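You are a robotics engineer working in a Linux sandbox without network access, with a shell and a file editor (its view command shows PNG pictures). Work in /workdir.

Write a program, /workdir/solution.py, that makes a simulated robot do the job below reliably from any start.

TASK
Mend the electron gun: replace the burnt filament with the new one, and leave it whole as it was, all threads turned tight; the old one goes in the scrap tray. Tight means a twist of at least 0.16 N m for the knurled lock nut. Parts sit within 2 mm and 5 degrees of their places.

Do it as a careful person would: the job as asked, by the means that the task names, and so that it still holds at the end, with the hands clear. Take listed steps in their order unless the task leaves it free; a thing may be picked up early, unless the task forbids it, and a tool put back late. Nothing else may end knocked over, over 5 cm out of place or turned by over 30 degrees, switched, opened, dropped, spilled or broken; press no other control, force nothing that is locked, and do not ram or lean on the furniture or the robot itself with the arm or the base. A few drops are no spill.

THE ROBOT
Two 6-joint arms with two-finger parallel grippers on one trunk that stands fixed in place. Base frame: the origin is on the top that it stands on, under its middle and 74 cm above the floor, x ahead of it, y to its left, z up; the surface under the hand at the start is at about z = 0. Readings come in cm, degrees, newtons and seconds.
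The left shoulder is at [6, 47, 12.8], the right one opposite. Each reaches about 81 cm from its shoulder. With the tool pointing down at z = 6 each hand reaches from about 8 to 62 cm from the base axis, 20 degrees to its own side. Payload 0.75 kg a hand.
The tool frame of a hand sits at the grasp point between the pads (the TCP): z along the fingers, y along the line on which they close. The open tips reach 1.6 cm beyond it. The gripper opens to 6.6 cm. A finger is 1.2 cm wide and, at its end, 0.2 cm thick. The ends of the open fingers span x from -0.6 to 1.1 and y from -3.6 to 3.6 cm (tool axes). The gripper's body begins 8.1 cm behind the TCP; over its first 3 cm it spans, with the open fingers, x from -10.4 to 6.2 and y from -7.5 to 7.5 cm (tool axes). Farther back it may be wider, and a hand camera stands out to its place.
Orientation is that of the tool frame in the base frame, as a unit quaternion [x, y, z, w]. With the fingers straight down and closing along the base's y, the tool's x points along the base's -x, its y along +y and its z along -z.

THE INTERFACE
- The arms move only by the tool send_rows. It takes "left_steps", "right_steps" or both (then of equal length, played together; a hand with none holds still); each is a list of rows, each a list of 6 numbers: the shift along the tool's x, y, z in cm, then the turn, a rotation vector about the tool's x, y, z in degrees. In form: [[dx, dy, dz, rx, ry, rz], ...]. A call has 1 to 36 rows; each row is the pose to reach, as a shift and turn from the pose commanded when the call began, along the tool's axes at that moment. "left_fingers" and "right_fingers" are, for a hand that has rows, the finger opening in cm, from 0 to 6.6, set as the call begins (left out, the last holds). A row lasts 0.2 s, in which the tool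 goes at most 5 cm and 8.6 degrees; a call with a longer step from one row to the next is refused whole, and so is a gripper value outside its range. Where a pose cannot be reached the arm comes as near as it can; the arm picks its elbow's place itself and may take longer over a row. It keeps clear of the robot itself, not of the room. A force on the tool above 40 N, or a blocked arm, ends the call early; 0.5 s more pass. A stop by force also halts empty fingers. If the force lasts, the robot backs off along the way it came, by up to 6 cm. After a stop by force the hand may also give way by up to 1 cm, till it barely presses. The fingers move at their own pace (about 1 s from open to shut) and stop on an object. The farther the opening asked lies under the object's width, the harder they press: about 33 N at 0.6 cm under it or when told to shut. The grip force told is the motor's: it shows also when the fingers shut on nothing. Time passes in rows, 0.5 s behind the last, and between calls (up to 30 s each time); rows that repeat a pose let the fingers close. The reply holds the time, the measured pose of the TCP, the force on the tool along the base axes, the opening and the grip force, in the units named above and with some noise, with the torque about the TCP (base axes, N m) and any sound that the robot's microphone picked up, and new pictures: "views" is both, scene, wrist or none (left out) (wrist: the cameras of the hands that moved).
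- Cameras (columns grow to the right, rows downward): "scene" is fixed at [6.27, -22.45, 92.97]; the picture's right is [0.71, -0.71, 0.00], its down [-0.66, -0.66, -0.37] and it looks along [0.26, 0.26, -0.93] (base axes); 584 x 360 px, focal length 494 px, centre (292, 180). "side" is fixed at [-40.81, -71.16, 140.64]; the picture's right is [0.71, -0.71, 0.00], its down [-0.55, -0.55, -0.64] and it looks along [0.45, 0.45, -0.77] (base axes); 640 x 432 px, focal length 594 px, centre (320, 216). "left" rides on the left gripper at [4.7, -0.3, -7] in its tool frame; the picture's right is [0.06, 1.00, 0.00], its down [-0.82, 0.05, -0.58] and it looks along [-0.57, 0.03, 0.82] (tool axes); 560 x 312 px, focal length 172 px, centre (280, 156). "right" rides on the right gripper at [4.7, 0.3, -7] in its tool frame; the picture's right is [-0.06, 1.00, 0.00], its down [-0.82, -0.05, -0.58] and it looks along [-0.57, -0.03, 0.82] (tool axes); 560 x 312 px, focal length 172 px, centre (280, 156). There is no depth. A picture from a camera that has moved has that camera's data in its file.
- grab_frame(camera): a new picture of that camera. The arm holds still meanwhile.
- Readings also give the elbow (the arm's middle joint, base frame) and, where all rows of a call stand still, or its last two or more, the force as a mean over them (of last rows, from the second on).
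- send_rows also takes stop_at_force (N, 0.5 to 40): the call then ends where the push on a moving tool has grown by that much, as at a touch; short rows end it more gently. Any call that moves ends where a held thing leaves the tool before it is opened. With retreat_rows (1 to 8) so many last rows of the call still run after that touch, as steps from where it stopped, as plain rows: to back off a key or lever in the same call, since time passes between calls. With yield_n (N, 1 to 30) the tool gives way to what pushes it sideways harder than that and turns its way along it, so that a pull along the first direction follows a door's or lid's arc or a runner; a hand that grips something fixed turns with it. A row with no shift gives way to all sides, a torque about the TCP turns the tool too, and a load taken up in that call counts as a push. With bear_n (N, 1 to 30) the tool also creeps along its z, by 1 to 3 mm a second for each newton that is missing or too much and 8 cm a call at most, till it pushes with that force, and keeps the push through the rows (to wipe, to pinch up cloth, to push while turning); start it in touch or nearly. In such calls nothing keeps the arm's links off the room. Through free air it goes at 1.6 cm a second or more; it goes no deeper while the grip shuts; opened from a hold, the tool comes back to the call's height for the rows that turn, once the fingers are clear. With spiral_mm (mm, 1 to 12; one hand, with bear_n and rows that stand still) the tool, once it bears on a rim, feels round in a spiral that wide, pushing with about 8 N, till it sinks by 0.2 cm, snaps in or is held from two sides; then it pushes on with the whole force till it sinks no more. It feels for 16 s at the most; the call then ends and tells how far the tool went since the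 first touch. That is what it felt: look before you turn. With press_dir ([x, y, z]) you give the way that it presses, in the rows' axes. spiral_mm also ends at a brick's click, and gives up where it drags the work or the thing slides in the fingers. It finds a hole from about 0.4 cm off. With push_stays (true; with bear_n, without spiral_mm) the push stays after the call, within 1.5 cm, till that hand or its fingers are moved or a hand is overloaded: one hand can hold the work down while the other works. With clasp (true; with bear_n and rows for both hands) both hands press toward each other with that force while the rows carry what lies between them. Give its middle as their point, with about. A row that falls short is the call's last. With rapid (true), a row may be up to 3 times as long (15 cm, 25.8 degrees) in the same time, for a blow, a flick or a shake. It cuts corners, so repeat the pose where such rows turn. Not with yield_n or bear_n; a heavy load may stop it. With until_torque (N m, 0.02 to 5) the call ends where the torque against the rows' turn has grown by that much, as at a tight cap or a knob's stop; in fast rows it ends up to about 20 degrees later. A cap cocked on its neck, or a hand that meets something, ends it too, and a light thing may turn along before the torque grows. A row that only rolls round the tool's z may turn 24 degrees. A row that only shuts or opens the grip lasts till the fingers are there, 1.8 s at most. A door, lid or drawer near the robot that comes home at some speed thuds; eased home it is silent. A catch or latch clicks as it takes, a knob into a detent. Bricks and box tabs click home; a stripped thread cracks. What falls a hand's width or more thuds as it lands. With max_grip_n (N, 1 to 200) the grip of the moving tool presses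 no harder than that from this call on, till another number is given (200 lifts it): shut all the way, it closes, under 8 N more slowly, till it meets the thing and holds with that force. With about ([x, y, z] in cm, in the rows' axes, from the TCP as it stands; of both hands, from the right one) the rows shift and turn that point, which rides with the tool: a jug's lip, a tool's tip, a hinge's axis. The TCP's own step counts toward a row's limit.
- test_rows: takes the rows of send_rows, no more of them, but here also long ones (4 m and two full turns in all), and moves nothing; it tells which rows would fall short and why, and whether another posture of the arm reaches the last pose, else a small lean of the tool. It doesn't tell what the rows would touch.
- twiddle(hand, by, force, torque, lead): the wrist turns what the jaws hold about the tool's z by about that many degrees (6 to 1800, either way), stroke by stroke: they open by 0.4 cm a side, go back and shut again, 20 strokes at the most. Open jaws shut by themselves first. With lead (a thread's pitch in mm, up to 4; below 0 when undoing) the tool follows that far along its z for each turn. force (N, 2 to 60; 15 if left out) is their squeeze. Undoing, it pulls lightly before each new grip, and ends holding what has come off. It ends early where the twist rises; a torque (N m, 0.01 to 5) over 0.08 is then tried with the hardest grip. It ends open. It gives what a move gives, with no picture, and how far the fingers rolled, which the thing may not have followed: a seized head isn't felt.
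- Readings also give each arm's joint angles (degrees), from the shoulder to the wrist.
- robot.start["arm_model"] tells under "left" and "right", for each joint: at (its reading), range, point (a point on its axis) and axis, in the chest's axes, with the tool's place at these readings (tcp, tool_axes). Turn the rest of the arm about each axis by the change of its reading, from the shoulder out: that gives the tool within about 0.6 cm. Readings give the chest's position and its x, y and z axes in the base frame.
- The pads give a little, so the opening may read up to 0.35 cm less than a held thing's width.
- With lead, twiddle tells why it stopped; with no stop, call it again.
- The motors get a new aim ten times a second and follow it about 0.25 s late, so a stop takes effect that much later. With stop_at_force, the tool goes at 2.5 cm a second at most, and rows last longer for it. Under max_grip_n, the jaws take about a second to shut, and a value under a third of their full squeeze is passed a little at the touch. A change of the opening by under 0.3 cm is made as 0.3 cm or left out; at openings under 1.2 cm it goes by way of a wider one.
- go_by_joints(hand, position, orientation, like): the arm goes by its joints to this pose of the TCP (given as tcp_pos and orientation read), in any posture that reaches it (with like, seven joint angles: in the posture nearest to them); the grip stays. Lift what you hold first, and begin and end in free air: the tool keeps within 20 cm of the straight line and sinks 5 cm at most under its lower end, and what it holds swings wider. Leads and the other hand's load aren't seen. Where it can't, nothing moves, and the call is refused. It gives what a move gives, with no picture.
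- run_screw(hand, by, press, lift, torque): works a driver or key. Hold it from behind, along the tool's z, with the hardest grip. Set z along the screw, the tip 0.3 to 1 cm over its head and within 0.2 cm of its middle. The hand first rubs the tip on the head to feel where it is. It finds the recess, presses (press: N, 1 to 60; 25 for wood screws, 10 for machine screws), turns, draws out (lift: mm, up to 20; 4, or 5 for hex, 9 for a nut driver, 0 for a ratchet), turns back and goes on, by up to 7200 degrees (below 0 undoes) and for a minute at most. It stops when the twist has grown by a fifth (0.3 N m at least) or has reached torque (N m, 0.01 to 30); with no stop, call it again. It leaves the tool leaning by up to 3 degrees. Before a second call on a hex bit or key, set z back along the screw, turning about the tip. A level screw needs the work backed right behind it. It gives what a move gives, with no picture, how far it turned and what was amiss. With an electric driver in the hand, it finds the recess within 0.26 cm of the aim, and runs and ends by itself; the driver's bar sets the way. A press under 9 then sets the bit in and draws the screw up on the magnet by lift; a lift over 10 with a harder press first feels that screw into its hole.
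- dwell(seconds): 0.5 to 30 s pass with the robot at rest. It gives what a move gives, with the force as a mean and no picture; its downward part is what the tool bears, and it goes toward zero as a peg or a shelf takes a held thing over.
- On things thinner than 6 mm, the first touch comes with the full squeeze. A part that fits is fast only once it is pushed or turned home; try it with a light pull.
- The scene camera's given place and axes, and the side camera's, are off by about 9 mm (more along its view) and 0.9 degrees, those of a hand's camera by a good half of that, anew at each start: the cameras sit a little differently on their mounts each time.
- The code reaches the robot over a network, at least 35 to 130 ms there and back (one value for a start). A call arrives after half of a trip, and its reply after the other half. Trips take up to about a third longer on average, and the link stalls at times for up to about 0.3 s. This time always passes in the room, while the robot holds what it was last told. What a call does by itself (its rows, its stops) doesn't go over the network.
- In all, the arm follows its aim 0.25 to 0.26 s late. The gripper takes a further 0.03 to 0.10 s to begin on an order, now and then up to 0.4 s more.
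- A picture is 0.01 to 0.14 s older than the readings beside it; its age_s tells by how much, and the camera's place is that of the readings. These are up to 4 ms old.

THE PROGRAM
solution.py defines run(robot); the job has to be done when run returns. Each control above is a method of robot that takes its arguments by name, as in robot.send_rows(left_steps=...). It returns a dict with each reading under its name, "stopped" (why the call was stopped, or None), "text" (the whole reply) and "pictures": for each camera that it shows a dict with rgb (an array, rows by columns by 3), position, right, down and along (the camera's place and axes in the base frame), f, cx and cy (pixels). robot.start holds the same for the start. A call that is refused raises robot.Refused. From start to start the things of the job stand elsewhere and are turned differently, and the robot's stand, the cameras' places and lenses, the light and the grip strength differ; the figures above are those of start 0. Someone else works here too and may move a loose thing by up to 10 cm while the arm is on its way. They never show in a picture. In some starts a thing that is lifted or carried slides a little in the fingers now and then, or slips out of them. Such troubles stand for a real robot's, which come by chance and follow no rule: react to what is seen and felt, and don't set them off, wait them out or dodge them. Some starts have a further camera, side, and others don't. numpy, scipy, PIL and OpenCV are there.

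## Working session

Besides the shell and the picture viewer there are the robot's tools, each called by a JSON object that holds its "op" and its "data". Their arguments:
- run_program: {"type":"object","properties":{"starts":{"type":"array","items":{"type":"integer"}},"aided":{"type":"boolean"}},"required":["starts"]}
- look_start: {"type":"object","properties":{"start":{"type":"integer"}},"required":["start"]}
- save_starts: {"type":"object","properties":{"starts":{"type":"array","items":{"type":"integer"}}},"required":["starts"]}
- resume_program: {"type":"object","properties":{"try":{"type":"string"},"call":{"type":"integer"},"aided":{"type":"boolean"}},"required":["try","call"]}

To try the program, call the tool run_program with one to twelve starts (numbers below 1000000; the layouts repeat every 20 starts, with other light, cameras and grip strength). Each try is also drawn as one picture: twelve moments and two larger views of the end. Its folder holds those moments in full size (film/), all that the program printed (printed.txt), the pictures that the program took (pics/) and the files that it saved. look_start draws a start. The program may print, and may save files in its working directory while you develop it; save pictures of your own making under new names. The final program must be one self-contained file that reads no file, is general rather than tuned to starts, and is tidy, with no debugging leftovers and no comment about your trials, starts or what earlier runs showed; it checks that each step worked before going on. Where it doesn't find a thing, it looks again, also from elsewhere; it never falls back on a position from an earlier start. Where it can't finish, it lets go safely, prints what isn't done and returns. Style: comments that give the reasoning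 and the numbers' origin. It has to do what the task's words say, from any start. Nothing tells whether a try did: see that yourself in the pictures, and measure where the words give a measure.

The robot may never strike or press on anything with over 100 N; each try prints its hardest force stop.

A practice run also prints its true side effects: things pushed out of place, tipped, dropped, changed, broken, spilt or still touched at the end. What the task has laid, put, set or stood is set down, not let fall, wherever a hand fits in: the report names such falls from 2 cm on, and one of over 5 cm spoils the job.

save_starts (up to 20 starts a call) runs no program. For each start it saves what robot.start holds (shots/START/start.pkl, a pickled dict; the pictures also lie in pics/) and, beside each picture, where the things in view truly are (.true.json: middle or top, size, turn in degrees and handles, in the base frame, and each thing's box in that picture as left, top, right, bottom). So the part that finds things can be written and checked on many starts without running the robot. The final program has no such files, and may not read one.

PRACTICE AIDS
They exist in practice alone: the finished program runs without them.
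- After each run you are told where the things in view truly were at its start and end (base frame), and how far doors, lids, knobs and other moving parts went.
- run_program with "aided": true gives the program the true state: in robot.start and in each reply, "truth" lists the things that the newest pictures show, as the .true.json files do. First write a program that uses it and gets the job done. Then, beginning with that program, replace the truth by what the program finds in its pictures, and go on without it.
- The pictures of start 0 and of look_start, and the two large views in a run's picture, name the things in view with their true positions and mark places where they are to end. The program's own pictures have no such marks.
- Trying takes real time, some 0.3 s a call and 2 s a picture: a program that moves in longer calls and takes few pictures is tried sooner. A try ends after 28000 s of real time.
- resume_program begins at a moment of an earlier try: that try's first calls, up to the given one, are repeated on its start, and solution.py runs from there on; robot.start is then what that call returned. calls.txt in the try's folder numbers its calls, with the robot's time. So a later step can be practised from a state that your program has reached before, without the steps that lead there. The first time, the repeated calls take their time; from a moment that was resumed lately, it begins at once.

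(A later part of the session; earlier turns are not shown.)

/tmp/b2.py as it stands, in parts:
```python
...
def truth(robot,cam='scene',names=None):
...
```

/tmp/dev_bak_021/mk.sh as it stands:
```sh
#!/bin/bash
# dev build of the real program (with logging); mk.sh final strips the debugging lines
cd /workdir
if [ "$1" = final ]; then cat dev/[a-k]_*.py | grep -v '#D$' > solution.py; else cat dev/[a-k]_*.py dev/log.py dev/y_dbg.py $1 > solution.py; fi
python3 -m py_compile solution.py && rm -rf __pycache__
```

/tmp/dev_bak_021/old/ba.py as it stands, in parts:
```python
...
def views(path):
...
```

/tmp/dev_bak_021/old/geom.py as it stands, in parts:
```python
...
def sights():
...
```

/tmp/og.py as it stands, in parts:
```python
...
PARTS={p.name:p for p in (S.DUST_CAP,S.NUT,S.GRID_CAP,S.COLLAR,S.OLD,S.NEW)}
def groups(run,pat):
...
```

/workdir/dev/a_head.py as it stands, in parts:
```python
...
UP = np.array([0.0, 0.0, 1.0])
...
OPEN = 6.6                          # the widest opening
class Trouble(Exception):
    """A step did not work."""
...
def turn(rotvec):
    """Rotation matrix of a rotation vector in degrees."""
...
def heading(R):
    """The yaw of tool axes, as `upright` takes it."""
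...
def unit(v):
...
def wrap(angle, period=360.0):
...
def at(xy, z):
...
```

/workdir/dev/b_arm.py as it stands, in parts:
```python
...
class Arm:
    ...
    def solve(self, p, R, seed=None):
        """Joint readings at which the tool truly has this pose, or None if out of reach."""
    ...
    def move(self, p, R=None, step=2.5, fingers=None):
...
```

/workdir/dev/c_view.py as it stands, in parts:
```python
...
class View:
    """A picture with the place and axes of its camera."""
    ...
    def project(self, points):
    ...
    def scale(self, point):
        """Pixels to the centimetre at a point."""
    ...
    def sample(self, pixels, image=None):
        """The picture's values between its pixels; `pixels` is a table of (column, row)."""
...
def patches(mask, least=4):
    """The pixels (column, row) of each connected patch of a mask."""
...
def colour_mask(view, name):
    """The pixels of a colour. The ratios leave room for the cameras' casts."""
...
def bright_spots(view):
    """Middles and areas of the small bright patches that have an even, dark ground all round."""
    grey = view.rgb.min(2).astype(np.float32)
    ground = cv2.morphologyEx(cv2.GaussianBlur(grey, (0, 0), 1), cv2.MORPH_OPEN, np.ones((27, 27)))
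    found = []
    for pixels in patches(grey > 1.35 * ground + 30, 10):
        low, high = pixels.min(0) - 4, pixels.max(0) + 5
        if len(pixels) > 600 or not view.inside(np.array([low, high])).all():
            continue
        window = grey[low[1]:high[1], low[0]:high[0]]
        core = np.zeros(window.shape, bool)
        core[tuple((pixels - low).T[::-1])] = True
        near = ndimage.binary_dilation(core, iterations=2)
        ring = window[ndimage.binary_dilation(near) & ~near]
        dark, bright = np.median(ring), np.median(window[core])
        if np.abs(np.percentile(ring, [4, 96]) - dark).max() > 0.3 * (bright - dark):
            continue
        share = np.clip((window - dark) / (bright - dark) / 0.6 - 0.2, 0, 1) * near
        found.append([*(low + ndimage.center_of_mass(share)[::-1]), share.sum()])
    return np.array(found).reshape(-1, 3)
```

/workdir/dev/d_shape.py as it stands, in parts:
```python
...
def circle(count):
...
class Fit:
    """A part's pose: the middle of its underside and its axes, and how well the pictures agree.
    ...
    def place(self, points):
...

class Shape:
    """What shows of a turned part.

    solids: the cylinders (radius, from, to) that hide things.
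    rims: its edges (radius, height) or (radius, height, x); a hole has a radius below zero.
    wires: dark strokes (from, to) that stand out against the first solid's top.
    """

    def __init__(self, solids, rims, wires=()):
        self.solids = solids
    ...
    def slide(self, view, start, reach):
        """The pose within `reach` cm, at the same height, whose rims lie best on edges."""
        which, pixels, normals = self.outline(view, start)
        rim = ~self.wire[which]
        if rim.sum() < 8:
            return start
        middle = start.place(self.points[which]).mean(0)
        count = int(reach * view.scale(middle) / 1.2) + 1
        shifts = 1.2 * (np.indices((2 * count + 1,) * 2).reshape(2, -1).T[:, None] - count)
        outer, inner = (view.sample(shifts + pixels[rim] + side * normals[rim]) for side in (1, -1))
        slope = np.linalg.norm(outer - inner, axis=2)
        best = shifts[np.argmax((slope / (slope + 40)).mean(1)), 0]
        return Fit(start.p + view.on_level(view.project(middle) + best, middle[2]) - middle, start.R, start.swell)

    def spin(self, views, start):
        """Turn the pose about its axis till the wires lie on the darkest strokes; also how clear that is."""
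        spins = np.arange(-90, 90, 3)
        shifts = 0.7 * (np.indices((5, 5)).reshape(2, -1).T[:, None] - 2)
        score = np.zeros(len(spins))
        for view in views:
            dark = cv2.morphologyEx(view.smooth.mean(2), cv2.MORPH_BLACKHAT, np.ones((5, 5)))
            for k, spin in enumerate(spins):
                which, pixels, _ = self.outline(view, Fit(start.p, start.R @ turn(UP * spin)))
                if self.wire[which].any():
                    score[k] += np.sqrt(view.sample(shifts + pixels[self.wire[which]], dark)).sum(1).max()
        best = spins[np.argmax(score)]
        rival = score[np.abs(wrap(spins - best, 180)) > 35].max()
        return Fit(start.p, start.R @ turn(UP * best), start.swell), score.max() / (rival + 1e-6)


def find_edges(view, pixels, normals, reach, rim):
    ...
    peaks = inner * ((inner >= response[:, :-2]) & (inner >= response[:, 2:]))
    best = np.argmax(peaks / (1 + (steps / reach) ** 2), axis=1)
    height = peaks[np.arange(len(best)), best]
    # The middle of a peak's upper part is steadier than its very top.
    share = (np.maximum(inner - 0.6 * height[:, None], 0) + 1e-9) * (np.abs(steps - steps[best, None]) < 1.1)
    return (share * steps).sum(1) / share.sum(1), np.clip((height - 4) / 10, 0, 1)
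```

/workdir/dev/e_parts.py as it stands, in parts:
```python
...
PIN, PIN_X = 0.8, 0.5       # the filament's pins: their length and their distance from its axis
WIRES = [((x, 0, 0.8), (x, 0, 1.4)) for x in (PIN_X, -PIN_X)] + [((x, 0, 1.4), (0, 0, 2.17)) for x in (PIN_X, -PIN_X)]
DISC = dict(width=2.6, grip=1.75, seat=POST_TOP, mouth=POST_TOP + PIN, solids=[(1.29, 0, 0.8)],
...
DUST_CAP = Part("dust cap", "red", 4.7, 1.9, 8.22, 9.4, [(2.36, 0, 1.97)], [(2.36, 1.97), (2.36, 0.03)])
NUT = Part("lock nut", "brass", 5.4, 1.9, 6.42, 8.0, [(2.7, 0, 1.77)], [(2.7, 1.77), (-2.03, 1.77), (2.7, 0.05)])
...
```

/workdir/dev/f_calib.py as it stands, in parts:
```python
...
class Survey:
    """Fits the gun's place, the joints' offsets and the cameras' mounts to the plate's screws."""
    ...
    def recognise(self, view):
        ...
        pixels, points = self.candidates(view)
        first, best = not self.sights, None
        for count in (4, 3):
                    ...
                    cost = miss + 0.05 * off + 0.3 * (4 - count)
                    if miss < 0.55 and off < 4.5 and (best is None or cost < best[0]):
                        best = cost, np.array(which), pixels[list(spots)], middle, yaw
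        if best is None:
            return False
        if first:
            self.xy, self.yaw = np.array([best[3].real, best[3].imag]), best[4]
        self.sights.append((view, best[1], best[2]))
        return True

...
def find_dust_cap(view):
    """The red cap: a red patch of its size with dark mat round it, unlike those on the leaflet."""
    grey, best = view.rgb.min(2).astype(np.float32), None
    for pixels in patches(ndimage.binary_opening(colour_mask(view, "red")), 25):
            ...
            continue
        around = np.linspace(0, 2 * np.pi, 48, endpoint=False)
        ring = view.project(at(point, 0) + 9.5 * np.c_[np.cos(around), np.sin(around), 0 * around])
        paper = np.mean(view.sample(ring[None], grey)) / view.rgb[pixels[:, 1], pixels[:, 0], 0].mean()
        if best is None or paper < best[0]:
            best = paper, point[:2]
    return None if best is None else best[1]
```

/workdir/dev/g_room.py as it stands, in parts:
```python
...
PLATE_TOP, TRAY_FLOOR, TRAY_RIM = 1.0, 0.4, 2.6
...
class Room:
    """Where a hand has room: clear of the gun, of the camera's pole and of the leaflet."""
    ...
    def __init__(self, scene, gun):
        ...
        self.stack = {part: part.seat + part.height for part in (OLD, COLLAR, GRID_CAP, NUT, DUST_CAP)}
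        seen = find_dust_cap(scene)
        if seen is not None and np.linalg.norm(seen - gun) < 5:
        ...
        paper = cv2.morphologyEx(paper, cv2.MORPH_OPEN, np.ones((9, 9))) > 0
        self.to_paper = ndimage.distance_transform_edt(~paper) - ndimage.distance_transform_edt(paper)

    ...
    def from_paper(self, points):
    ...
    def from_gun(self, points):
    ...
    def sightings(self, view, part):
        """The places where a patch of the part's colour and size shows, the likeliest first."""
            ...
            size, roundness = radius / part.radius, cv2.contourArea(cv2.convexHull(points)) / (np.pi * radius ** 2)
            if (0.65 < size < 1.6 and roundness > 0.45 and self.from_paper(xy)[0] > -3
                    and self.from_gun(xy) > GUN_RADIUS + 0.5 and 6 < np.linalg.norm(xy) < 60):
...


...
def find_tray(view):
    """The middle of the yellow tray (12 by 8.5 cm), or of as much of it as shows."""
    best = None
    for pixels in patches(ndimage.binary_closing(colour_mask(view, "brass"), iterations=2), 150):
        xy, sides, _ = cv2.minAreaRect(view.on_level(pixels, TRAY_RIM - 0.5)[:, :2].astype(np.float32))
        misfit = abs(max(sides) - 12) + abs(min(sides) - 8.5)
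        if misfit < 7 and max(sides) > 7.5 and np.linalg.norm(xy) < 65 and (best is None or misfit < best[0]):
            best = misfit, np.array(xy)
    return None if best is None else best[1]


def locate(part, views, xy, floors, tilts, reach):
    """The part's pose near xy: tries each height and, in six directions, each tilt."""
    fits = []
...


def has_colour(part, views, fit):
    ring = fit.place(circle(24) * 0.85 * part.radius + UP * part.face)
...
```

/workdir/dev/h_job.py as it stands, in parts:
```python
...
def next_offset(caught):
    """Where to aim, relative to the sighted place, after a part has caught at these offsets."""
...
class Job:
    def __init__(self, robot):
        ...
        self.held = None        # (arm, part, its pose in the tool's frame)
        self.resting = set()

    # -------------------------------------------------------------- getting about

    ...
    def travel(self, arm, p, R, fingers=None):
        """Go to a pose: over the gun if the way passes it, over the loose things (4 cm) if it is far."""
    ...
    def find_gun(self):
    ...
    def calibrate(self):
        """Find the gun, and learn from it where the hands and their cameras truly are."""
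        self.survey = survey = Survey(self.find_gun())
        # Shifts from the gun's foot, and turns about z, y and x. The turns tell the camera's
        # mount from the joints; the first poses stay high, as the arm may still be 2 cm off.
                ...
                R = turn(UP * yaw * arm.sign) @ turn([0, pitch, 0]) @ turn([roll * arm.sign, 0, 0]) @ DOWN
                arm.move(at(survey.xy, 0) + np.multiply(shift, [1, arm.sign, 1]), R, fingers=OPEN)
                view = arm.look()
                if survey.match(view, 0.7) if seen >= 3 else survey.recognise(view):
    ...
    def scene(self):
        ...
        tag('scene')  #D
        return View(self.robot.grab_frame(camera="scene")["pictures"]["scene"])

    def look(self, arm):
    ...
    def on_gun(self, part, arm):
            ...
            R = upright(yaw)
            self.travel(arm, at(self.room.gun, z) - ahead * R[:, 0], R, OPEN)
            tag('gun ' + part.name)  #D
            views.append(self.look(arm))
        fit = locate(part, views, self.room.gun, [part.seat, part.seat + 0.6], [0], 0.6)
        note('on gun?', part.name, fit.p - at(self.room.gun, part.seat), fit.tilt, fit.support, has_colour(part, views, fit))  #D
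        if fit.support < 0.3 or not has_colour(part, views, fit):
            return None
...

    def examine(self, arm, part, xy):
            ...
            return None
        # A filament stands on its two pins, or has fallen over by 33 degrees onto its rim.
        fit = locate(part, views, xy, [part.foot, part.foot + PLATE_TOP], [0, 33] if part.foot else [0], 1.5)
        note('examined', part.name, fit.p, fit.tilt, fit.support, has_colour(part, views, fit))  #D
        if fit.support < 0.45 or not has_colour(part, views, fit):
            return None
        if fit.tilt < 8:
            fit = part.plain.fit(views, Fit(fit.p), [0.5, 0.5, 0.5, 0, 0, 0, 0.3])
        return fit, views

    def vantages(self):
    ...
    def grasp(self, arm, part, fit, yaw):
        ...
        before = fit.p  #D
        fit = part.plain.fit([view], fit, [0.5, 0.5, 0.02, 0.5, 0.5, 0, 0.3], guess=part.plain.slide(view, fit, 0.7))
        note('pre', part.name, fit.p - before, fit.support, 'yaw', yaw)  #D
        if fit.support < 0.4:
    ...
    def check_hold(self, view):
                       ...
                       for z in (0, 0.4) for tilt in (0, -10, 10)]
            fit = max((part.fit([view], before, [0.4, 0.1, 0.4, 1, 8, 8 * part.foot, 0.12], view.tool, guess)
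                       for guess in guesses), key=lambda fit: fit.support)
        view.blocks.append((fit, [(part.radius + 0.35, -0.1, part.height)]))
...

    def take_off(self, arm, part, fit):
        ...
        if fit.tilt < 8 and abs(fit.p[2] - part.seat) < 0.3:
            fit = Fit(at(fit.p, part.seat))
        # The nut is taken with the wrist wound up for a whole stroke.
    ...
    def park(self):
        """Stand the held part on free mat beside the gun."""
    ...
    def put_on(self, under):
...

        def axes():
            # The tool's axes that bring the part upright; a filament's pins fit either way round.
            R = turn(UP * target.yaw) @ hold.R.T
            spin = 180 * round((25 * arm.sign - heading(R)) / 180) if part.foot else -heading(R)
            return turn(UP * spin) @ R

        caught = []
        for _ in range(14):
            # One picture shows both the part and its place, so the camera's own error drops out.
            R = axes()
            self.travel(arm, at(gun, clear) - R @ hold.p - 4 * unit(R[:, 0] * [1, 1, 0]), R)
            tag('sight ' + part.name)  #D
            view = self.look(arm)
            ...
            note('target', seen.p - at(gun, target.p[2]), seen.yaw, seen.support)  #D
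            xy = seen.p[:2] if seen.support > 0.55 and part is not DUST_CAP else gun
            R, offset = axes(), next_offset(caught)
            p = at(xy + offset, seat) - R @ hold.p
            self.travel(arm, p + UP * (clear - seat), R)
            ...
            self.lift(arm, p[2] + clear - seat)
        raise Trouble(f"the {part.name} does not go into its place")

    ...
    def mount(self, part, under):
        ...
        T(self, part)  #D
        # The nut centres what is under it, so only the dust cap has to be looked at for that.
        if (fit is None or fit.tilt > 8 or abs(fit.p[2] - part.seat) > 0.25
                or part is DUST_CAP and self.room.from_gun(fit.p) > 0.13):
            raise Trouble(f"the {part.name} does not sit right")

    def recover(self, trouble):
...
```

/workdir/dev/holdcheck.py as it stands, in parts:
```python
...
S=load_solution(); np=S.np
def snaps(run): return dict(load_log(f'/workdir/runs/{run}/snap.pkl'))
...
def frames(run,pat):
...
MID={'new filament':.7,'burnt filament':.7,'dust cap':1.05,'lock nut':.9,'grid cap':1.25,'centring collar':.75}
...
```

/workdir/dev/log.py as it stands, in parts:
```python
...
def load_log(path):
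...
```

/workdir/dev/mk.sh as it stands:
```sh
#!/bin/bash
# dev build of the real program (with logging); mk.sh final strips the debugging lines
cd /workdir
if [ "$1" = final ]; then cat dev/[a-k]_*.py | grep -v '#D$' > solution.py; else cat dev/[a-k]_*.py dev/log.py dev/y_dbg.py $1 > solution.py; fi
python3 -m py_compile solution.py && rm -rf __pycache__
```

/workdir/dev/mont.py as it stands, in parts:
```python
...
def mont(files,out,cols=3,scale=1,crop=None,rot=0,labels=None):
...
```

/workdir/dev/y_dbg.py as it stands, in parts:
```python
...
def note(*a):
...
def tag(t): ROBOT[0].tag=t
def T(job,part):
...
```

```bash
cd /workdir; cp -r dev /tmp/dev_bak_025; python3 - <<'E'
import re
p='dev/g_room.py'; s=open(p).read()
a=s.index('def locate('); b=s.index('def has_colour')
s=s[:a]+'''def locate(part, views, xy, floors, reach):
    """The part's pose within `reach` cm of xy, on one of the floors.

    A white disc's outline hardly tells its tilt, so the poses in which it can rest come first:
    upright or, for a filament, fallen onto its rim. Any other has to fit clearly better.
    """
    rests = [(np.eye(3), part.foot)]
    if part.foot:
        fallen = turn([FALLEN, 0, 0])
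        rests += [(turn(UP * yaw) @ fallen, part.radius * fallen[2, 1]) for yaw in range(0, 360, 30)]
    fits = []
    for floor, (R, height) in itertools.product(floors, rests):
        start = Fit(at(xy - part.face * R[:2, 2], floor + height), R)
        for fit in [part.slide(views[-1], start, reach)] + [start] * (start.tilt == 0):
            fit = part.plain.fit(views, fit, [0.5, 0.5, 0.2, 0, 0, 15, 0.3])
            if part.foot:
                fit = part.spin(views, fit) if start.tilt == 0 else fit
                fit = part.fit(views, fit, [0.2, 0.2, 0.1, 0, 0, 10, 0.2])
            fits.append(fit)
    fits.sort(key=lambda fit: -fit.support)
    free = max((part.fit(views, fit, [0.5, 0.5, 0.5, 12, 12, 10, 0.2]) for fit in fits[:4]), key=lambda fit: fit.support)
    locate.log = [(round(f.tilt), round(f.support, 2)) for f in fits[:4] + [free]]  #D
    return free if free.support > fits[0].support + 0.15 else fits[0]


'''+s[b:]
open(p,'w').write(s)
p='dev/e_parts.py'; s=open(p).read()
s=s.replace("WIRES = [","FALLEN = np.degrees(np.arctan2(PIN, 1.21))     # its tilt when it lies on both pins and its rim\nWIRES = [",1)
open(p,'w').write(s)
p='dev/d_shape.py'; s=open(p).read()
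s=s.replace('''darkest strokes; also how clear that is."""''','''darkest strokes."""''')
s=s.replace('''        best = spins[np.argmax(score)]
        rival = score[np.abs(wrap(spins - best, 180)) > 35].max()
        return Fit(start.p, start.R @ turn(UP * best), start.swell), score.max() / (rival + 1e-6)
''','''        return Fit(start.p, start.R @ turn(UP * spins[np.argmax(score)]), start.swell)
''')
open(p,'w').write(s)
E
cat > /tmp/ex.py <<'E'
import sys,time; sys.path.insert(0,'/tmp')
from og import *
def exgroups(run,pat):
    g=[]; out=[]
    for v in frames(run,pat):
        if g and v.k-g[-1].k>4 or len(g)==3: out.append(g); g=[]
        v.blocks.append((S.Fit(S.at(v.gun,0)),[(S.GUN_RADIUS,S.PLATE_TOP,S.NUT.seat-.2),(2.1,S.PLATE_TOP,S.POST_TOP-.05)]))
        g.append(v)
    return out+[g]*bool(g)
if __name__=='__main__':
 for run in sys.argv[2:]:
  for g in exgroups(run,sys.argv[1]):
    part=PARTS[g[0].tag.split(' ',1)[1]]; t=[t for v in g for n,t in v.truth.items() if part.name in n]
    if not t: continue
    t=t[0]; v=g[-1]; true=S.at(v.gun,0)+S.turn(S.UP*v.yaw)@(np.array(t['centre'])-S.at(v.gun0[0],0))
    aim=(v.tcp+v.tool@[-.5,0,0])[:2]
    if np.linalg.norm(aim-true[:2])>2: print(run,v.k,'elsewhere',end=' ')
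    t0=time.time(); f=S.locate(part,g,aim,[0,1],1.5)
    print(run[4:],v.k,len(g),part.name[:5],f.place(S.UP*MID[part.name])-true,'tilt %.0f/%s yaw %.0f/%s'%(f.tilt,t.get('tilt'),S.wrap(f.yaw,180),S.wrap(t.get('yaw'),180)),'sw %.1f'%f.swell,*['%d:%.2f'%x for x in S.locate.log],'%.1fs'%(time.time()-t0))
E
python3 /tmp/ex.py 'examine new' 022_start{0,1,2,3,4,6,7,9} | cut -c1-170 | head -40
```

```text
Traceback (most recent call last):
  File "/tmp/ex.py", line 18, in <module>
    t0=time.time(); f=S.locate(part,g,aim,[0,1],1.5)
                      ~~~~~~~~^^^^^^^^^^^^^^^^^^^^^^
  File "sol", line 868, in locate
TypeError: can't multiply sequence by non-int of type 'numpy.bool'
```

```bash
cd /workdir; python3 - <<'E'
p='dev/g_room.py'; s=open(p).read()
s=s.replace('''        for fit in [part.slide(views[-1], start, reach)] + [start] * (start.tilt == 0):
''','''        upright, slid = start.tilt < 1, part.slide(views[-1], start, reach)
        for fit in (slid, start) if upright else (slid,):
''').replace("if start.tilt == 0 else fit","if upright else fit")
open(p,'w').write(s)
E
python3 /tmp/ex.py 'examine new' 022_start{0,1,2,3,4,6,7,9} | cut -c1-170 | head -40
```

```text
start0 310 3 new f [ 0.04 -0.08  0.03] tilt 0/0 yaw 38/37.0 sw 0.5 0:0.80 0:0.80 0:0.80 0:0.77 0:0.80 0.9s
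start1 324 3 new f [-0.03  0.04 -0.06] tilt 0/0 yaw -5/-5.0 sw 0.5 0:0.85 0:0.85 0:0.84 0:0.84 1:0.88 1.0s
022_start1 335 elsewhere start1 335 3 new f [-2.72  6.99 -0.  ] tilt 33/33 yaw -60/-6.0 sw -0.0 33:0.00 33:0.00 33:0.00 33:0.00 33:0.00 0.9s
start1 343 2 new f [-0.03 -0.01 -0.09] tilt 33/33 yaw -7/-6.0 sw 0.5 33:0.88 33:0.87 33:0.87 33:0.86 34:0.88 0.7s
022_start2 316 elsewhere start2 316 3 new f [-0.06  0.15  0.16] tilt 27/0 yaw 23/-16.0 sw -0.2 33:0.21 33:0.20 33:0.18 33:0.16 27:0.38 1.0s
start3 318 3 new f [0.   0.01 0.04] tilt 33/33 yaw 89/89.0 sw 0.2 33:0.95 33:0.95 33:0.95 33:0.95 33:0.95 0.9s
start4 358 2 new f [-0.06 -0.    0.02] tilt 0/1 yaw -34/-34.0 sw 0.5 0:0.78 0:0.77 33:0.40 33:0.40 2:0.80 0.7s
022_start6 319 elsewhere start6 319 1 new f [18.3  11.42 -1.34] tilt 33/0 yaw -44/-25.0 sw -0.2 33:0.30 33:0.28 33:0.28 33:0.27 36:0.33 0.4s
start6 332 3 new f [ 0.02  0.06 -0.05] tilt 0/0 yaw -24/-25.0 sw 0.6 0:0.79 0:0.78 33:0.38 33:0.38 1:0.79 0.9s
022_start6 396 elsewhere start6 396 1 new f [22.47  8.6  -6.62] tilt 33/0 yaw -41/-90.0 sw -0.0 33:0.30 33:0.30 33:0.30 33:0.29 30:0.35 0.5s
022_start6 404 elsewhere start6 404 1 new f [22.27 21.31 -5.54] tilt 33/0 yaw 82/-90.0 sw 0.1 33:0.47 33:0.36 33:0.35 33:0.34 30:0.57 0.4s
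022_start6 410 elsewhere start6 410 1 new f [24.14 21.97 -6.63] tilt 33/0 yaw 89/-90.0 sw -0.1 33:0.40 33:0.40 33:0.37 33:0.31 29:0.55 0.4s
start7 325 3 new f [ 0.06 -0.    0.07] tilt 0/1 yaw -46/-45.0 sw 0.2 0:0.85 0:0.84 33:0.36 33:0.35 1:0.83 0.9s
start9 318 3 new f [ 0.06 -0.04 -0.14] tilt 33/33 yaw 1/0.0 sw 0.4 33:0.97 33:0.97 33:0.97 33:0.96 34:0.97 1.0s
```

```bash
cd /workdir; cat > /tmp/g.py <<'E'
import sys; sys.path.insert(0,'/tmp')
from ex import *
from mont import *
G=exgroups('022_start6','examine new')
ims=[];lab=[]
for g in G[:6]:
    v=g[-1]; aim=(v.tcp+v.tool@[-.5,0,0])[:2]
    ims.append(np.clip(v.rgb,0,255).astype('u1')); lab.append(f'{v.k} {aim}')
mont(ims,'/tmp/m.png',3,0.8,labels=lab)
E
python3 /tmp/g.py
```

```text
(no output)
```

View /tmp/m.png

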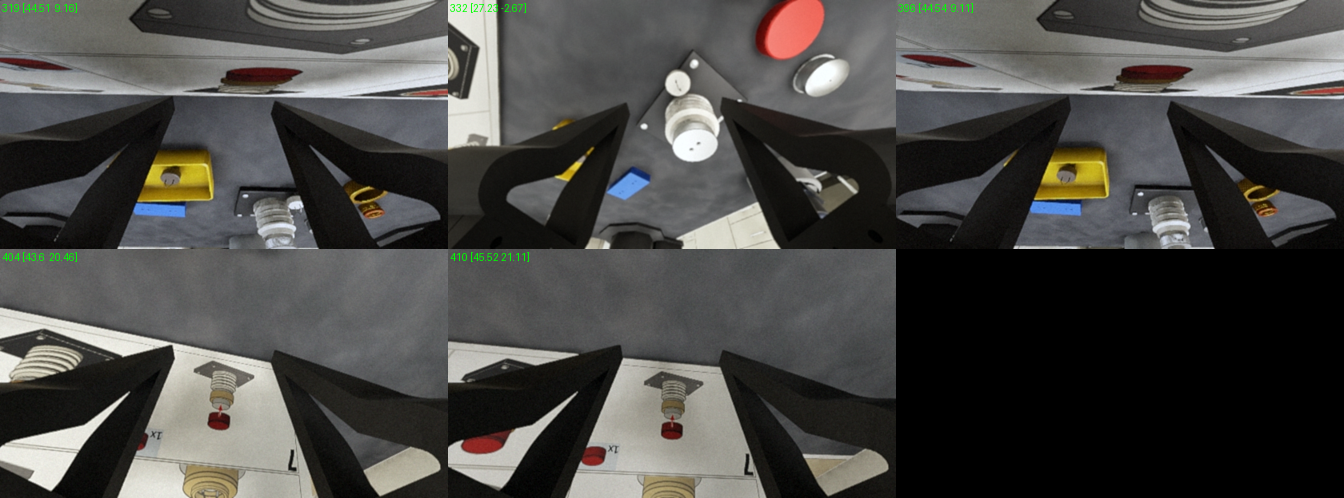

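```bash
cd /workdir; cat > /tmp/g.py <<'E'
import sys; sys.path.insert(0,'/workdir/dev')
from holdcheck import *
import json
for s in range(20):
    st=pickle.load(open(f'/workdir/shots/{s}/start.pkl','rb')); T={t['name']:t for t in (lambda T: T if isinstance(T,list) else T['things'])(json.load(open(f'/workdir/shots/{s}/pics/000_scene.true.json')))}
    v=S.View(st['pictures']['scene']); gun=np.array(T['dust cap']['centre'][:2]); room=S.Room(v,gun); t=np.array(T['new filament']['centre'][:2])
    c=room.sightings(v,S.NEW)
    print(s,'true %.1f'%room.from_paper(t)[0],*['(%.1f|%.1f)'%(np.linalg.norm(x-t),room.from_paper(x)[0]) for x in c])
for s in (0,1,2,3,4,6,7,9):
    log=load_log(f'/workdir/runs/022_start{s}/log.pkl'); sn=snaps(f'022_start{s}'); sc=[(k,r) for k,(n,kw,r,t) in enumerate(log) if n=='grab_frame' and kw['camera']=='scene' and sn.get(k) and sn[k]['sv']]
    gun=sn[sc[0][0]]['sv'][0]; room=S.Room(S.View(sc[0][1]['pictures']['scene']),gun)
    for k,r in sc[1:4]:
        v=S.View(r['pictures']['scene']); t=[np.array(t['centre'][:2]) for t in r['truth'] if t['name']=='new filament']
        if t and k<340: print('run',s,k,'true %.1f'%room.from_paper(t[0])[0],*['(%.1f|%.1f)'%(np.linalg.norm(x-t[0]),room.from_paper(x)[0]) for x in room.sightings(v,S.NEW)])
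E
python3 /tmp/g.py
```

```text
0 true 24.4 (0.5|24.7)
1 true 11.0 (0.2|11.1) (21.0|10.5)
2 true 22.9 (0.4|22.9)
3 true 24.7 (0.4|24.3) (38.6|19.7) (35.8|3.5)
4 true 9.2 (0.2|9.4) (42.2|15.2) (31.9|5.1)
5 true 25.4 (0.6|25.8)
6 true 17.4 (0.2|17.6)
7 true 29.4 (0.1|29.4) (28.5|12.6) (26.9|17.0)
8 true 21.5 (0.2|21.7) (18.0|12.4) (33.9|5.6)
9 true 19.2 (0.3|19.2)
10 true 29.3 (0.4|29.1)
11 true 24.7 (0.4|24.3) (37.4|10.7)
12 true 20.8 (0.4|20.6) (32.1|6.2) (66.3|13.6) (67.9|-0.3)
13 true 12.1 (0.1|12.2)
14 true 26.9 (0.2|27.0)
15 true 25.0 (0.2|24.8)
16 true 7.9 (0.8|8.6)
17 true 19.1 (0.3|18.8) (39.3|9.0)
18 true 18.4 (0.0|18.4) (29.3|7.2)
19 true 36.1 (0.1|36.1) (29.0|10.3)
run 0 90 true 15.0 (0.4|15.2)
run 0 262 true 15.0 (0.4|15.2)
run 0 304 true 15.0 (0.4|15.2)
run 1 94 true 11.7 (0.4|11.4)
run 1 278 true 11.7 (0.4|11.4)
run 1 318 true 11.7 (0.4|11.4)
run 2 92 true 21.9 (2.2|22.1)
run 2 265 true 21.9 (2.2|22.1) (60.9|42.9)
run 2 309 true 21.9 (2.2|22.1) (60.9|42.9)
run 3 93 true 25.7 (1.0|24.8)
run 3 271 true 25.7 (1.0|24.8) (36.3|3.3)
run 3 311 true 25.7 (1.0|24.8)
run 4 90 true 9.2 (0.7|8.7) (36.9|8.9) (33.0|8.0)
run 4 223 true 9.2 (0.7|8.7) (33.0|8.0)
run 4 312 true 9.2 (0.7|8.7) (33.0|8.0)
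run 6 90 true 21.3 (1.9|22.5) (21.5|2.8)
run 6 274 true 21.3 (1.9|22.5) (21.5|2.8)
run 6 316 true 21.3 (1.9|22.5) (21.5|2.8)
run 7 91 true 25.6 (1.1|24.5)
run 7 277 true 25.6 (1.1|24.5)
run 7 318 true 25.6 (1.1|24.5)
run 9 92 true 20.2 (1.9|20.0)
run 9 268 true 20.2 (1.9|20.0)
run 9 311 true 20.2 (1.9|20.0)
```

```bash
cd /workdir; cat > /tmp/g.py <<'E'
import sys; sys.path.insert(0,'/workdir/dev')
from holdcheck import *
from mont import *
import cv2
ims=[]
for s in (0,1,2,3,4,6,7,9):
    log=load_log(f'/workdir/runs/022_start{s}/log.pkl'); sn=snaps(f'022_start{s}'); sc=[(k,r) for k,(n,kw,r,t) in enumerate(log) if n=='grab_frame' and kw['camera']=='scene' and sn.get(k) and sn[k]['sv']]
    gun=sn[sc[0][0]]['sv'][0]; v=S.View(sc[0][1]['pictures']['scene']); room=S.Room(v,gun)
    cells=np.dstack([*np.indices((110,120)),np.zeros((110,120))])+S.at(room.CORNER,0)
    im=np.clip(v.rgb,0,255).astype('u1').copy()
    for p in v.project(cells[np.abs(room.to_paper+1.2)<.3]): cv2.circle(im,tuple(p.round().astype(int).tolist()),1,(0,255,0),-1)
    ims.append(im)
mont(ims,'/tmp/m.png',3,0.8)
E
python3 /tmp/g.py
```

```text
(no output)
```

View /tmp/m.png

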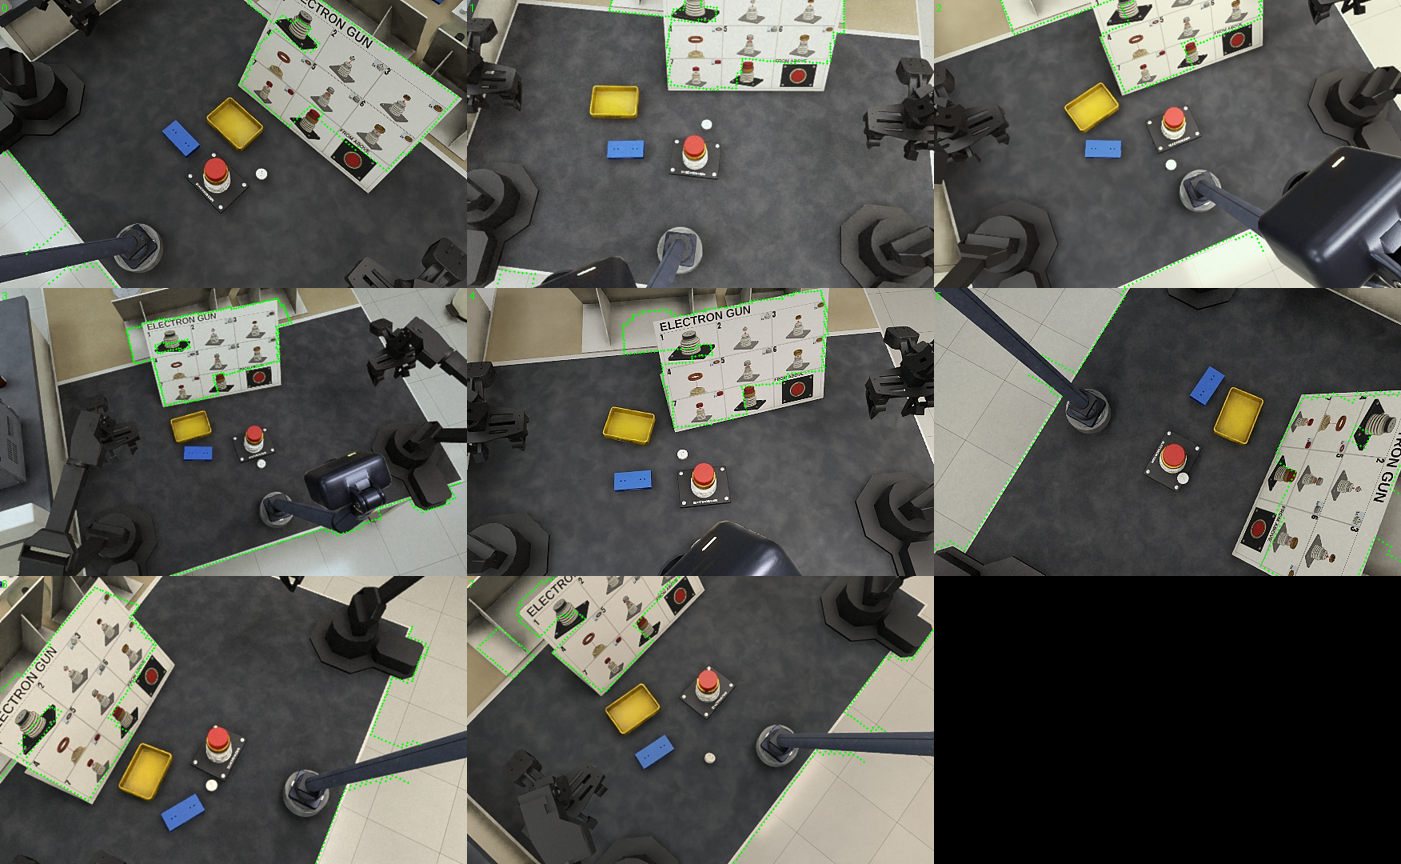

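```bash
cd /workdir; python3 - <<'E'
p='dev/g_room.py'; s=open(p).read()
a=s.index('        seen = find_dust_cap(scene)'); b=s.index('        self.to_paper =')
s=s[:a]+'''        # The scene camera errs by up to 2 cm; the gun, whose place is known by now, tells by how much.
        seen = find_dust_cap(scene)
        self.scene_error = at(seen - gun, 0) if seen is not None and self.from_gun(seen) < 5 else np.zeros(3)
        scene.place = scene.place - self.scene_error
        # Paper is what is bright and over 9 cm wide, with its prints (under 200 cm2). So is the bare table.
        paper = cv2.dilate(colour_mask(scene, "bright").astype(np.uint8), np.ones((3, 3)))
        for pixels in patches(paper == 0, 1):
            paper[pixels[:, 1], pixels[:, 0]] = len(pixels) < 200 * scene.scale(at(gun, 0)) ** 2
        cells = np.dstack([*np.indices((110, 120)), np.zeros((110, 120))]) + at(self.CORNER, 0)
        paper = cv2.morphologyEx(scene.sample(scene.project(cells), paper), cv2.MORPH_OPEN, np.ones((9, 9))) > 0
'''+s[b:]
s=s.replace("self.from_paper(xy)[0] > -3","self.from_paper(xy)[0] > 0")
open(p,'w').write(s)
E
sed -i 's/for s in (0,1,2,3,4,6,7,9):/for s in (0,1,2,3,4,6,7,9):/' /tmp/g.py
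cat >> /tmp/g.py <<'E'
import json
for s in range(10,20):
    st=pickle.load(open(f'/workdir/shots/{s}/start.pkl','rb')); T={t['name']:t for t in (lambda T: T if isinstance(T,list) else T['things'])(json.load(open(f'/workdir/shots/{s}/pics/000_scene.true.json')))}
    v=S.View(st['pictures']['scene']); gun=np.array(T['dust cap']['centre'][:2]); room=S.Room(v,gun)
    im=np.clip(v.rgb,0,255).astype('u1').copy()
    for p in v.project(cells[np.abs(room.to_paper+1.2)<.3]): cv2.circle(im,tuple(p.round().astype(int).tolist()),1,(0,255,0),-1)
    ims.append(im)
mont(ims,'/tmp/m.png',4,0.6)
E
python3 /tmp/g.py
```

```text
(no output)
```

View /tmp/m.png

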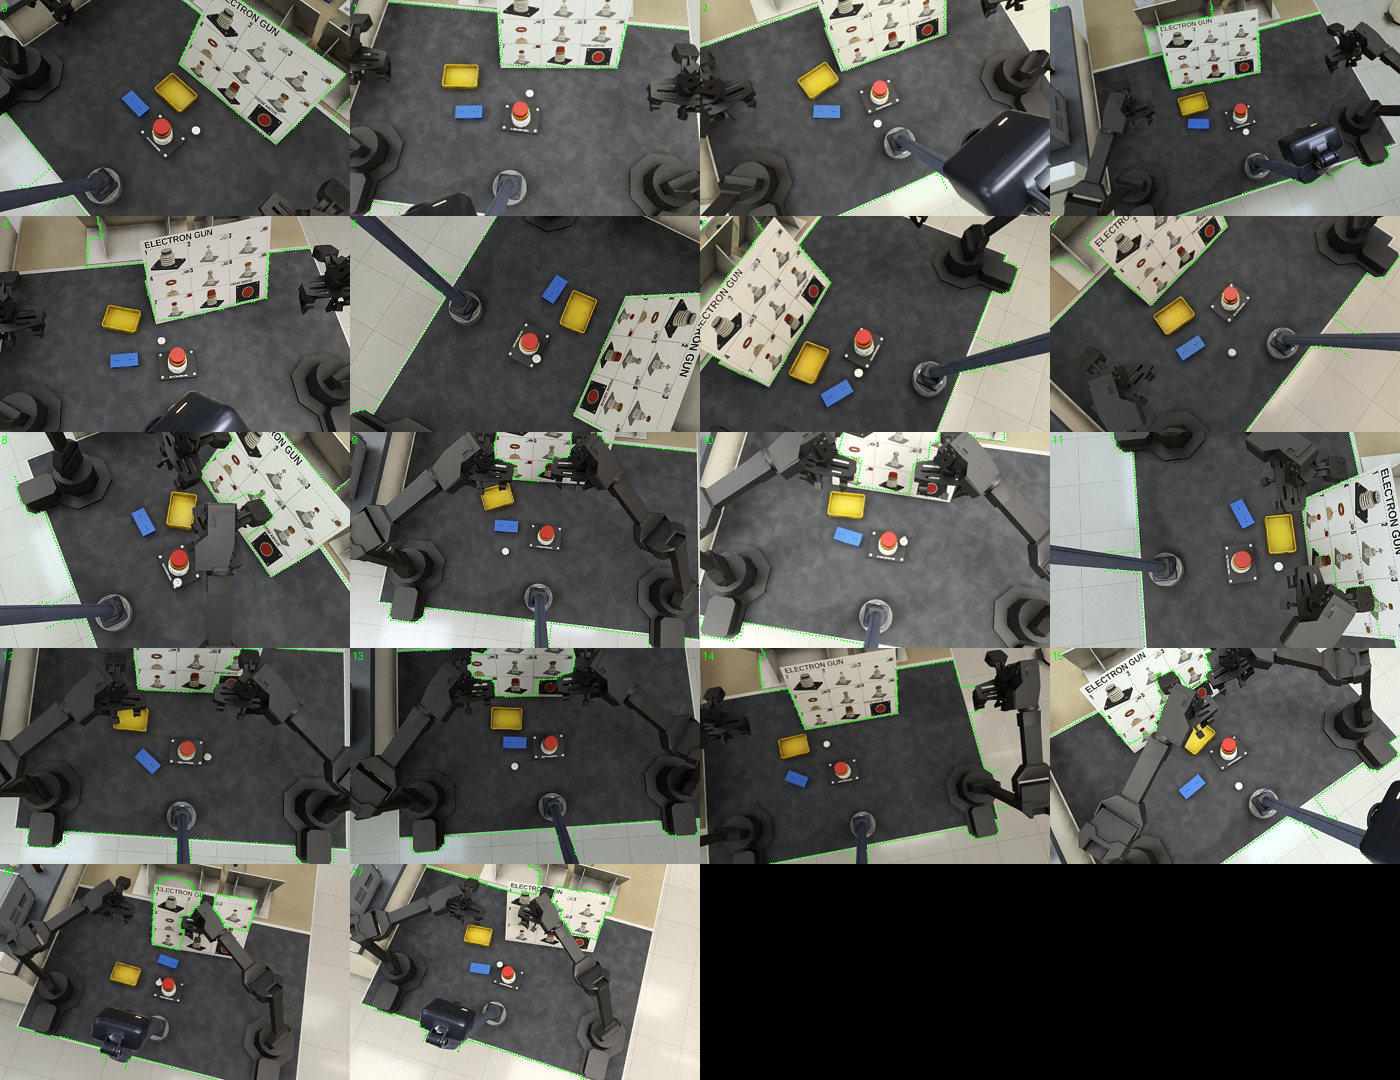

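```bash
cd /workdir; python3 - <<'E'
def sub(p,pairs):
    s=open(p).read()
    for a,b in pairs:
        assert s.count(a)==1,(p,a,s.count(a))
        s=s.replace(a,b)
    open(p,'w').write(s)
sub('dev/d_shape.py',[('''class Shape:
''','''def best(fits):
    return max(fits, key=lambda fit: fit.support)


class Shape:
'''),
("        best = shifts[np.argmax((slope / (slope + 40)).mean(1)), 0]","        shift = shifts[np.argmax((slope / (slope + 40)).mean(1)), 0]"),
("view.project(middle) + best,","view.project(middle) + shift,"),
('''    best = np.argmax(peaks / (1 + (steps / reach) ** 2), axis=1)
    height = peaks[np.arange(len(best)), best]''','''    chosen = np.argmax(peaks / (1 + (steps / reach) ** 2), axis=1)
    height = peaks[np.arange(len(chosen)), chosen]'''),
("steps[best, None]","steps[chosen, None]")])
sub('dev/g_room.py',[("max((part.fit(views, fit, [0.5, 0.5, 0.5, 12, 12, 10, 0.2]) for fit in fits[:4]), key=lambda fit: fit.support)","best(part.fit(views, fit, [0.5, 0.5, 0.5, 12, 12, 10, 0.2]) for fit in fits[:4])"),
('''    best = None
    for pixels in patches(ndimage.binary_closing(colour_mask(view, "brass")''','''    found = []
    for pixels in patches(ndimage.binary_closing(colour_mask(view, "brass")'''),
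(''' < 65 and (best is None or misfit < best[0]):
            best = misfit, np.array(xy)
    return None if best is None else best[1]''',''' < 65:
            found.append((misfit, *xy))
    return np.array(min(found)[1:]) if found else None''')])
sub('dev/f_calib.py',[("first, best = not self.sights, None","first, match = not self.sights, None"),
('''(best is None or cost < best[0]):
                        best = cost, np.array(which), pixels[list(spots)], middle, yaw
        if best is None:
            return False
        if first:
            self.xy, self.yaw = np.array([best[3].real, best[3].imag]), best[4]
        self.sights.append((view, best[1], best[2]))''','''(match is None or cost < match[0]):
                        match = cost, np.array(which), pixels[list(spots)], middle, yaw
        if match is None:
            return False
        _, which, pixels, middle, yaw = match
        if first:
            self.xy, self.yaw = np.array([middle.real, middle.imag]), yaw
        self.sights.append((view, which, pixels))'''),
("grey, best = view.rgb.min(2).astype(np.float32), None","grey, found = view.rgb.min(2).astype(np.float32), []"),
('''        around = np.linspace(0, 2 * np.pi, 48, endpoint=False)
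        ring = view.project(at(point, 0) + 9.5 * np.c_[np.cos(around), np.sin(around), 0 * around])
''','''        ring = view.project(at(point, 0) + 9.5 * circle(48))
'''),
('''        if best is None or paper < best[0]:
            best = paper, point[:2]
    return None if best is None else best[1]''','''        found.append((paper, *point[:2]))
    return np.array(min(found)[1:]) if found else None''')])
sub('dev/h_job.py',[
('''        self.resting = set()
''','''        self.resting = set()
        self.drift = np.zeros(2)    # how far the dust cap has ended from where it was aimed
'''),
('''                arm.move(at(survey.xy, 0) + np.multiply(shift, [1, arm.sign, 1]), R, fingers=OPEN)
''','''                p = at(survey.xy, 0) + np.multiply(shift, [1, arm.sign, 1])
                if arm.solve(p, R) is None:
                    continue
                arm.move(p, R, fingers=OPEN)
'''),
('''        return View(self.robot.grab_frame(camera="scene")["pictures"]["scene"])
''','''        view = View(self.robot.grab_frame(camera="scene")["pictures"]["scene"])
        if self.room:
            view.place -= self.room.scene_error
        return view
'''),
('''        self.survey = survey = Survey(self.find_gun())
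''','''        self.room = None
        self.survey = survey = Survey(self.find_gun())
'''),
('''[part.seat, part.seat + 0.6], [0], 0.6)''','''np.array([0, 0.6]) + part.seat - part.foot, 0.6)'''),
('''fit.tilt, fit.support, has_colour(part, views, fit))  #D
        if fit.support < 0.3 or''','''fit.tilt, fit.yaw, fit.support, has_colour(part, views, fit), locate.log)  #D
        if fit.support < 0.4 or'''),
('''        # A filament stands on its two pins, or has fallen over by 33 degrees onto its rim.
        fit = locate(part, views, xy, [part.foot, part.foot + PLATE_TOP], [0, 33] if part.foot else [0], 1.5)
        note('examined', part.name, fit.p, fit.tilt, fit.support, has_colour(part, views, fit))  #D
        if fit.support < 0.45 or not has_colour(part, views, fit):
            return None
        if fit.tilt < 8:
            fit = part.plain.fit(views, Fit(fit.p), [0.5, 0.5, 0.5, 0, 0, 0, 0.3])
        return fit, views
''','''        # The part may lie off the place; the patch of its colour tells by how much.
        near = [spot for view in views[::-1] for spot in self.room.sightings(view, part)
                if 1 < np.linalg.norm(spot - xy) < 4]
        fit = best(locate(part, views, spot, [0, PLATE_TOP], 1.5) for spot in [xy] + near[:1])
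        note('examined', part.name, xy, fit.p, fit.tilt, fit.yaw, fit.support, has_colour(part, views, fit), locate.log)  #D
        return (fit, views) if fit.support > 0.5 and has_colour(part, views, fit) else None
'''),
('''        fit = part.plain.fit([view], fit, [0.5, 0.5, 0.02, 0.5, 0.5, 0, 0.3], guess=part.plain.slide(view, fit, 0.7))
        note('pre', part.name, fit.p - before, fit.support, 'yaw', yaw)  #D''','''        fit = best(part.fit([view], fit, [0.5, 0.5, 0.02, 0.5, 0.5, 5 * part.foot, 0.3], guess=guess)
                   for guess in (fit, part.slide(view, fit, 0.7)))
        note('pre', part.name, fit.p - before, fit.yaw, fit.support, 'yaw', yaw)  #D'''),
('''        if part.foot:
            fit, clear = part.spin([view], fit)
            note('spin', fit.yaw, clear)  #D
''',''),
('''            fit = max((part.fit([view], before, [0.4, 0.1, 0.4, 1, 8, 8 * part.foot, 0.12], view.tool, guess)
                       for guess in guesses), key=lambda fit: fit.support)''','''            fit = best(part.fit([view], before, [0.4, 0.1, 0.4, 1, 8, 8 * part.foot, 0.12], view.tool, guess)
                       for guess in guesses)'''),
("            fit = Fit(at(fit.p, part.seat))","            fit = Fit(at(fit.p, part.seat), turn(UP * fit.yaw))"),
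('''        def axes():
            # The tool's axes that bring the part upright; a filament's pins fit either way round.
            R = turn(UP * target.yaw) @ hold.R.T
            spin = 180 * round((25 * arm.sign - heading(R)) / 180) if part.foot else -heading(R)
            return turn(UP * spin) @ R

        caught = []
        for _ in range(14):
            # One picture shows both the part and its place, so the camera's own error drops out.
            R = axes()
            self.travel(arm, at(gun, clear) - R @ hold.p - 4 * unit(R[:, 0] * [1, 1, 0]), R)
''','''        def sight(yaw):
            # The tool's pose that holds the part upright and turned to yaw, 4 cm past its place.
            R = turn(UP * yaw) @ hold.R.T
            return at(gun, clear) - R @ hold.p - 4 * unit(R[:, 0] * [1, 1, 0]), R

        def strain(yaw):
            p, R = sight(yaw)
            q = arm.solve(p, R)
            if q is None or abs(q[5]) > 166:
                return np.inf
            return abs(wrap(heading(R) - 25 * arm.sign)) / 90 + max(0, 50 - q[2]) / 10

        # A filament's pins fit either way round; the other parts fit at any turn.
        yaw = min(target.yaw, target.yaw + 180, key=strain) if part.foot else -heading(hold.R.T)
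        caught = []
        for _ in range(9):
            # One picture shows both the part and its place, so the camera's own error drops out.
            self.travel(arm, *sight(yaw))
'''),
('''            xy = seen.p[:2] if seen.support > 0.55 and part is not DUST_CAP else gun
            R, offset = axes(), next_offset(caught)
''','''            xy = gun - self.drift if part is DUST_CAP else seen.p[:2] if seen.support > 0.55 else gun
            R, offset = sight(yaw)[1], next_offset(caught)
'''),
('''        raise Trouble(f"the {part.name} does not go into its place")''','''        self.park()     # taking it anew also measures it anew
        raise Trouble(f"the {part.name} does not go into its place")'''),
('''        # The nut centres what is under it, so only the dust cap has to be looked at for that.
        if (fit is None or fit.tilt > 8 or abs(fit.p[2] - part.seat) > 0.25
                or part is DUST_CAP and self.room.from_gun(fit.p) > 0.13):
            raise Trouble(f"the {part.name} does not sit right")
''','''        if fit is None or fit.tilt > 5 or abs(fit.p[2] - part.seat) > 0.25:
            raise Trouble(f"the {part.name} does not sit right")
        # The nut centres what is under it, but the dust cap has 3 mm of play. The look errs by 0.6 mm.
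        if part is DUST_CAP and self.room.from_gun(fit.p) > 0.13:
            self.drift += 0.6 * np.clip(fit.p[:2] - self.room.gun, -0.2, 0.2)
            raise Trouble("the dust cap sits off the middle")
'''),
('''            self.travel(arm, at(self.room.gun, z) - ahead * R[:, 0], R, OPEN)
            tag('gun ' + part.name)  #D
            views.append(self.look(arm))
''','''            p = at(self.room.gun, z) - ahead * R[:, 0]
            if ahead < 0 or arm.solve(p + UP, R) is not None:
                self.travel(arm, p, R, OPEN)
                tag('gun ' + part.name)  #D
                views.append(self.look(arm))
'''),
])
E
sed -i 's/give_up/withdraw/' dev/h_job.py dev/k_run.py
cat > /tmp/og2.py <<'E'
import sys; sys.path.insert(0,'/tmp')
from ex import *
from collections import defaultdict
R=defaultdict(list)
for run in sys.argv[1:]:
  for part,g in groups(run,'^gun '):
    t=[t for v in g for n,t in v.truth.items() if part.name in n]
    if not t: continue
    t=t[0]; v=g[-1]; true=S.at(v.gun,0)+S.turn(S.UP*v.yaw)@(np.array(t['centre'])-S.at(v.gun0[0],0))
    f=S.locate(part,g,v.gun,np.array([0,.6])+part.seat-part.foot,.6)
    e=f.place(S.UP*MID[part.name])-true
    R[part.name].append([*np.abs(e),abs(f.p[2]-part.seat),f.tilt,f.support,abs(S.wrap(f.yaw-t['yaw'],180))*(part.foot>0)])
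    if f.support<.55 or f.tilt>3 or np.abs(e).max()>.2: print(run,v.k,part.name,e,f.tilt,S.locate.log,t['centre'])
for k,r in R.items(): r=np.array(r); print(k,len(r),'max',r.max(0),'min support %.2f'%r[:,5].min())
R=defaultdict(list)
for run in sys.argv[1:]:
  for g in exgroups(run,'examine'):
    part=PARTS[g[0].tag.split(' ',1)[1]]; t=[t for v in g for n,t in v.truth.items() if part.name in n]
    if not t: continue
    t=t[0]; v=g[-1]; true=S.at(v.gun,0)+S.turn(S.UP*v.yaw)@(np.array(t['centre'])-S.at(v.gun0[0],0)); aim=(v.tcp+v.tool@[-.5,0,0])[:2]
    if np.linalg.norm(aim-true[:2])>3: continue
    if np.linalg.norm(aim-true[:2])>1.5: aim=true[:2]+.4
    f=S.locate(part,g,aim,[0,1],1.5); e=f.place(S.UP*MID[part.name])-true
    R[part.name].append([*np.abs(e),abs(f.tilt-t['tilt']),f.support,abs(S.wrap(f.yaw-t['yaw'],180))*(part.foot>0)])
for k,r in R.items(): r=np.array(r); print('ex',k,len(r),'max',r.max(0),'min support %.2f'%r[:,4].min())
E
python3 /tmp/og2.py 022_start{0,1,2,3,4,6,7,9} | cut -c1-200
```

```text
dust cap 17 max [0.06 0.08 0.1  0.1  0.   0.96 0.  ] min support 0.80
lock nut 13 max [0.06 0.03 0.17 0.11 0.   0.78 0.  ] min support 0.70
grid cap 13 max [0.1  0.06 0.08 0.06 0.   0.85 0.  ] min support 0.68
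centring collar 13 max [0.06 0.12 0.1  0.13 0.   0.92 0.  ] min support 0.66
burnt filament 8 max [0.08 0.07 0.05 0.03 0.   0.83 1.16] min support 0.73
new filament 20 max [0.05 0.07 0.07 0.05 0.   0.82 2.76] min support 0.59
ex new filament 9 max [0.06 0.08 0.14 1.   0.97 1.37] min support 0.78
ex centring collar 5 max [0.05 0.06 0.12 0.   0.95 0.  ] min support 0.81
ex grid cap 7 max [0.09 0.07 0.17 0.   0.9  0.  ] min support 0.82
ex lock nut 5 max [0.06 0.03 0.1  0.   0.98 0.  ] min support 0.88
ex dust cap 5 max [0.02 0.05 0.09 0.   0.86 0.  ] min support 0.76
```

```bash
cd /workdir; dev/mk.sh && echo ok
```

```text
ok
```

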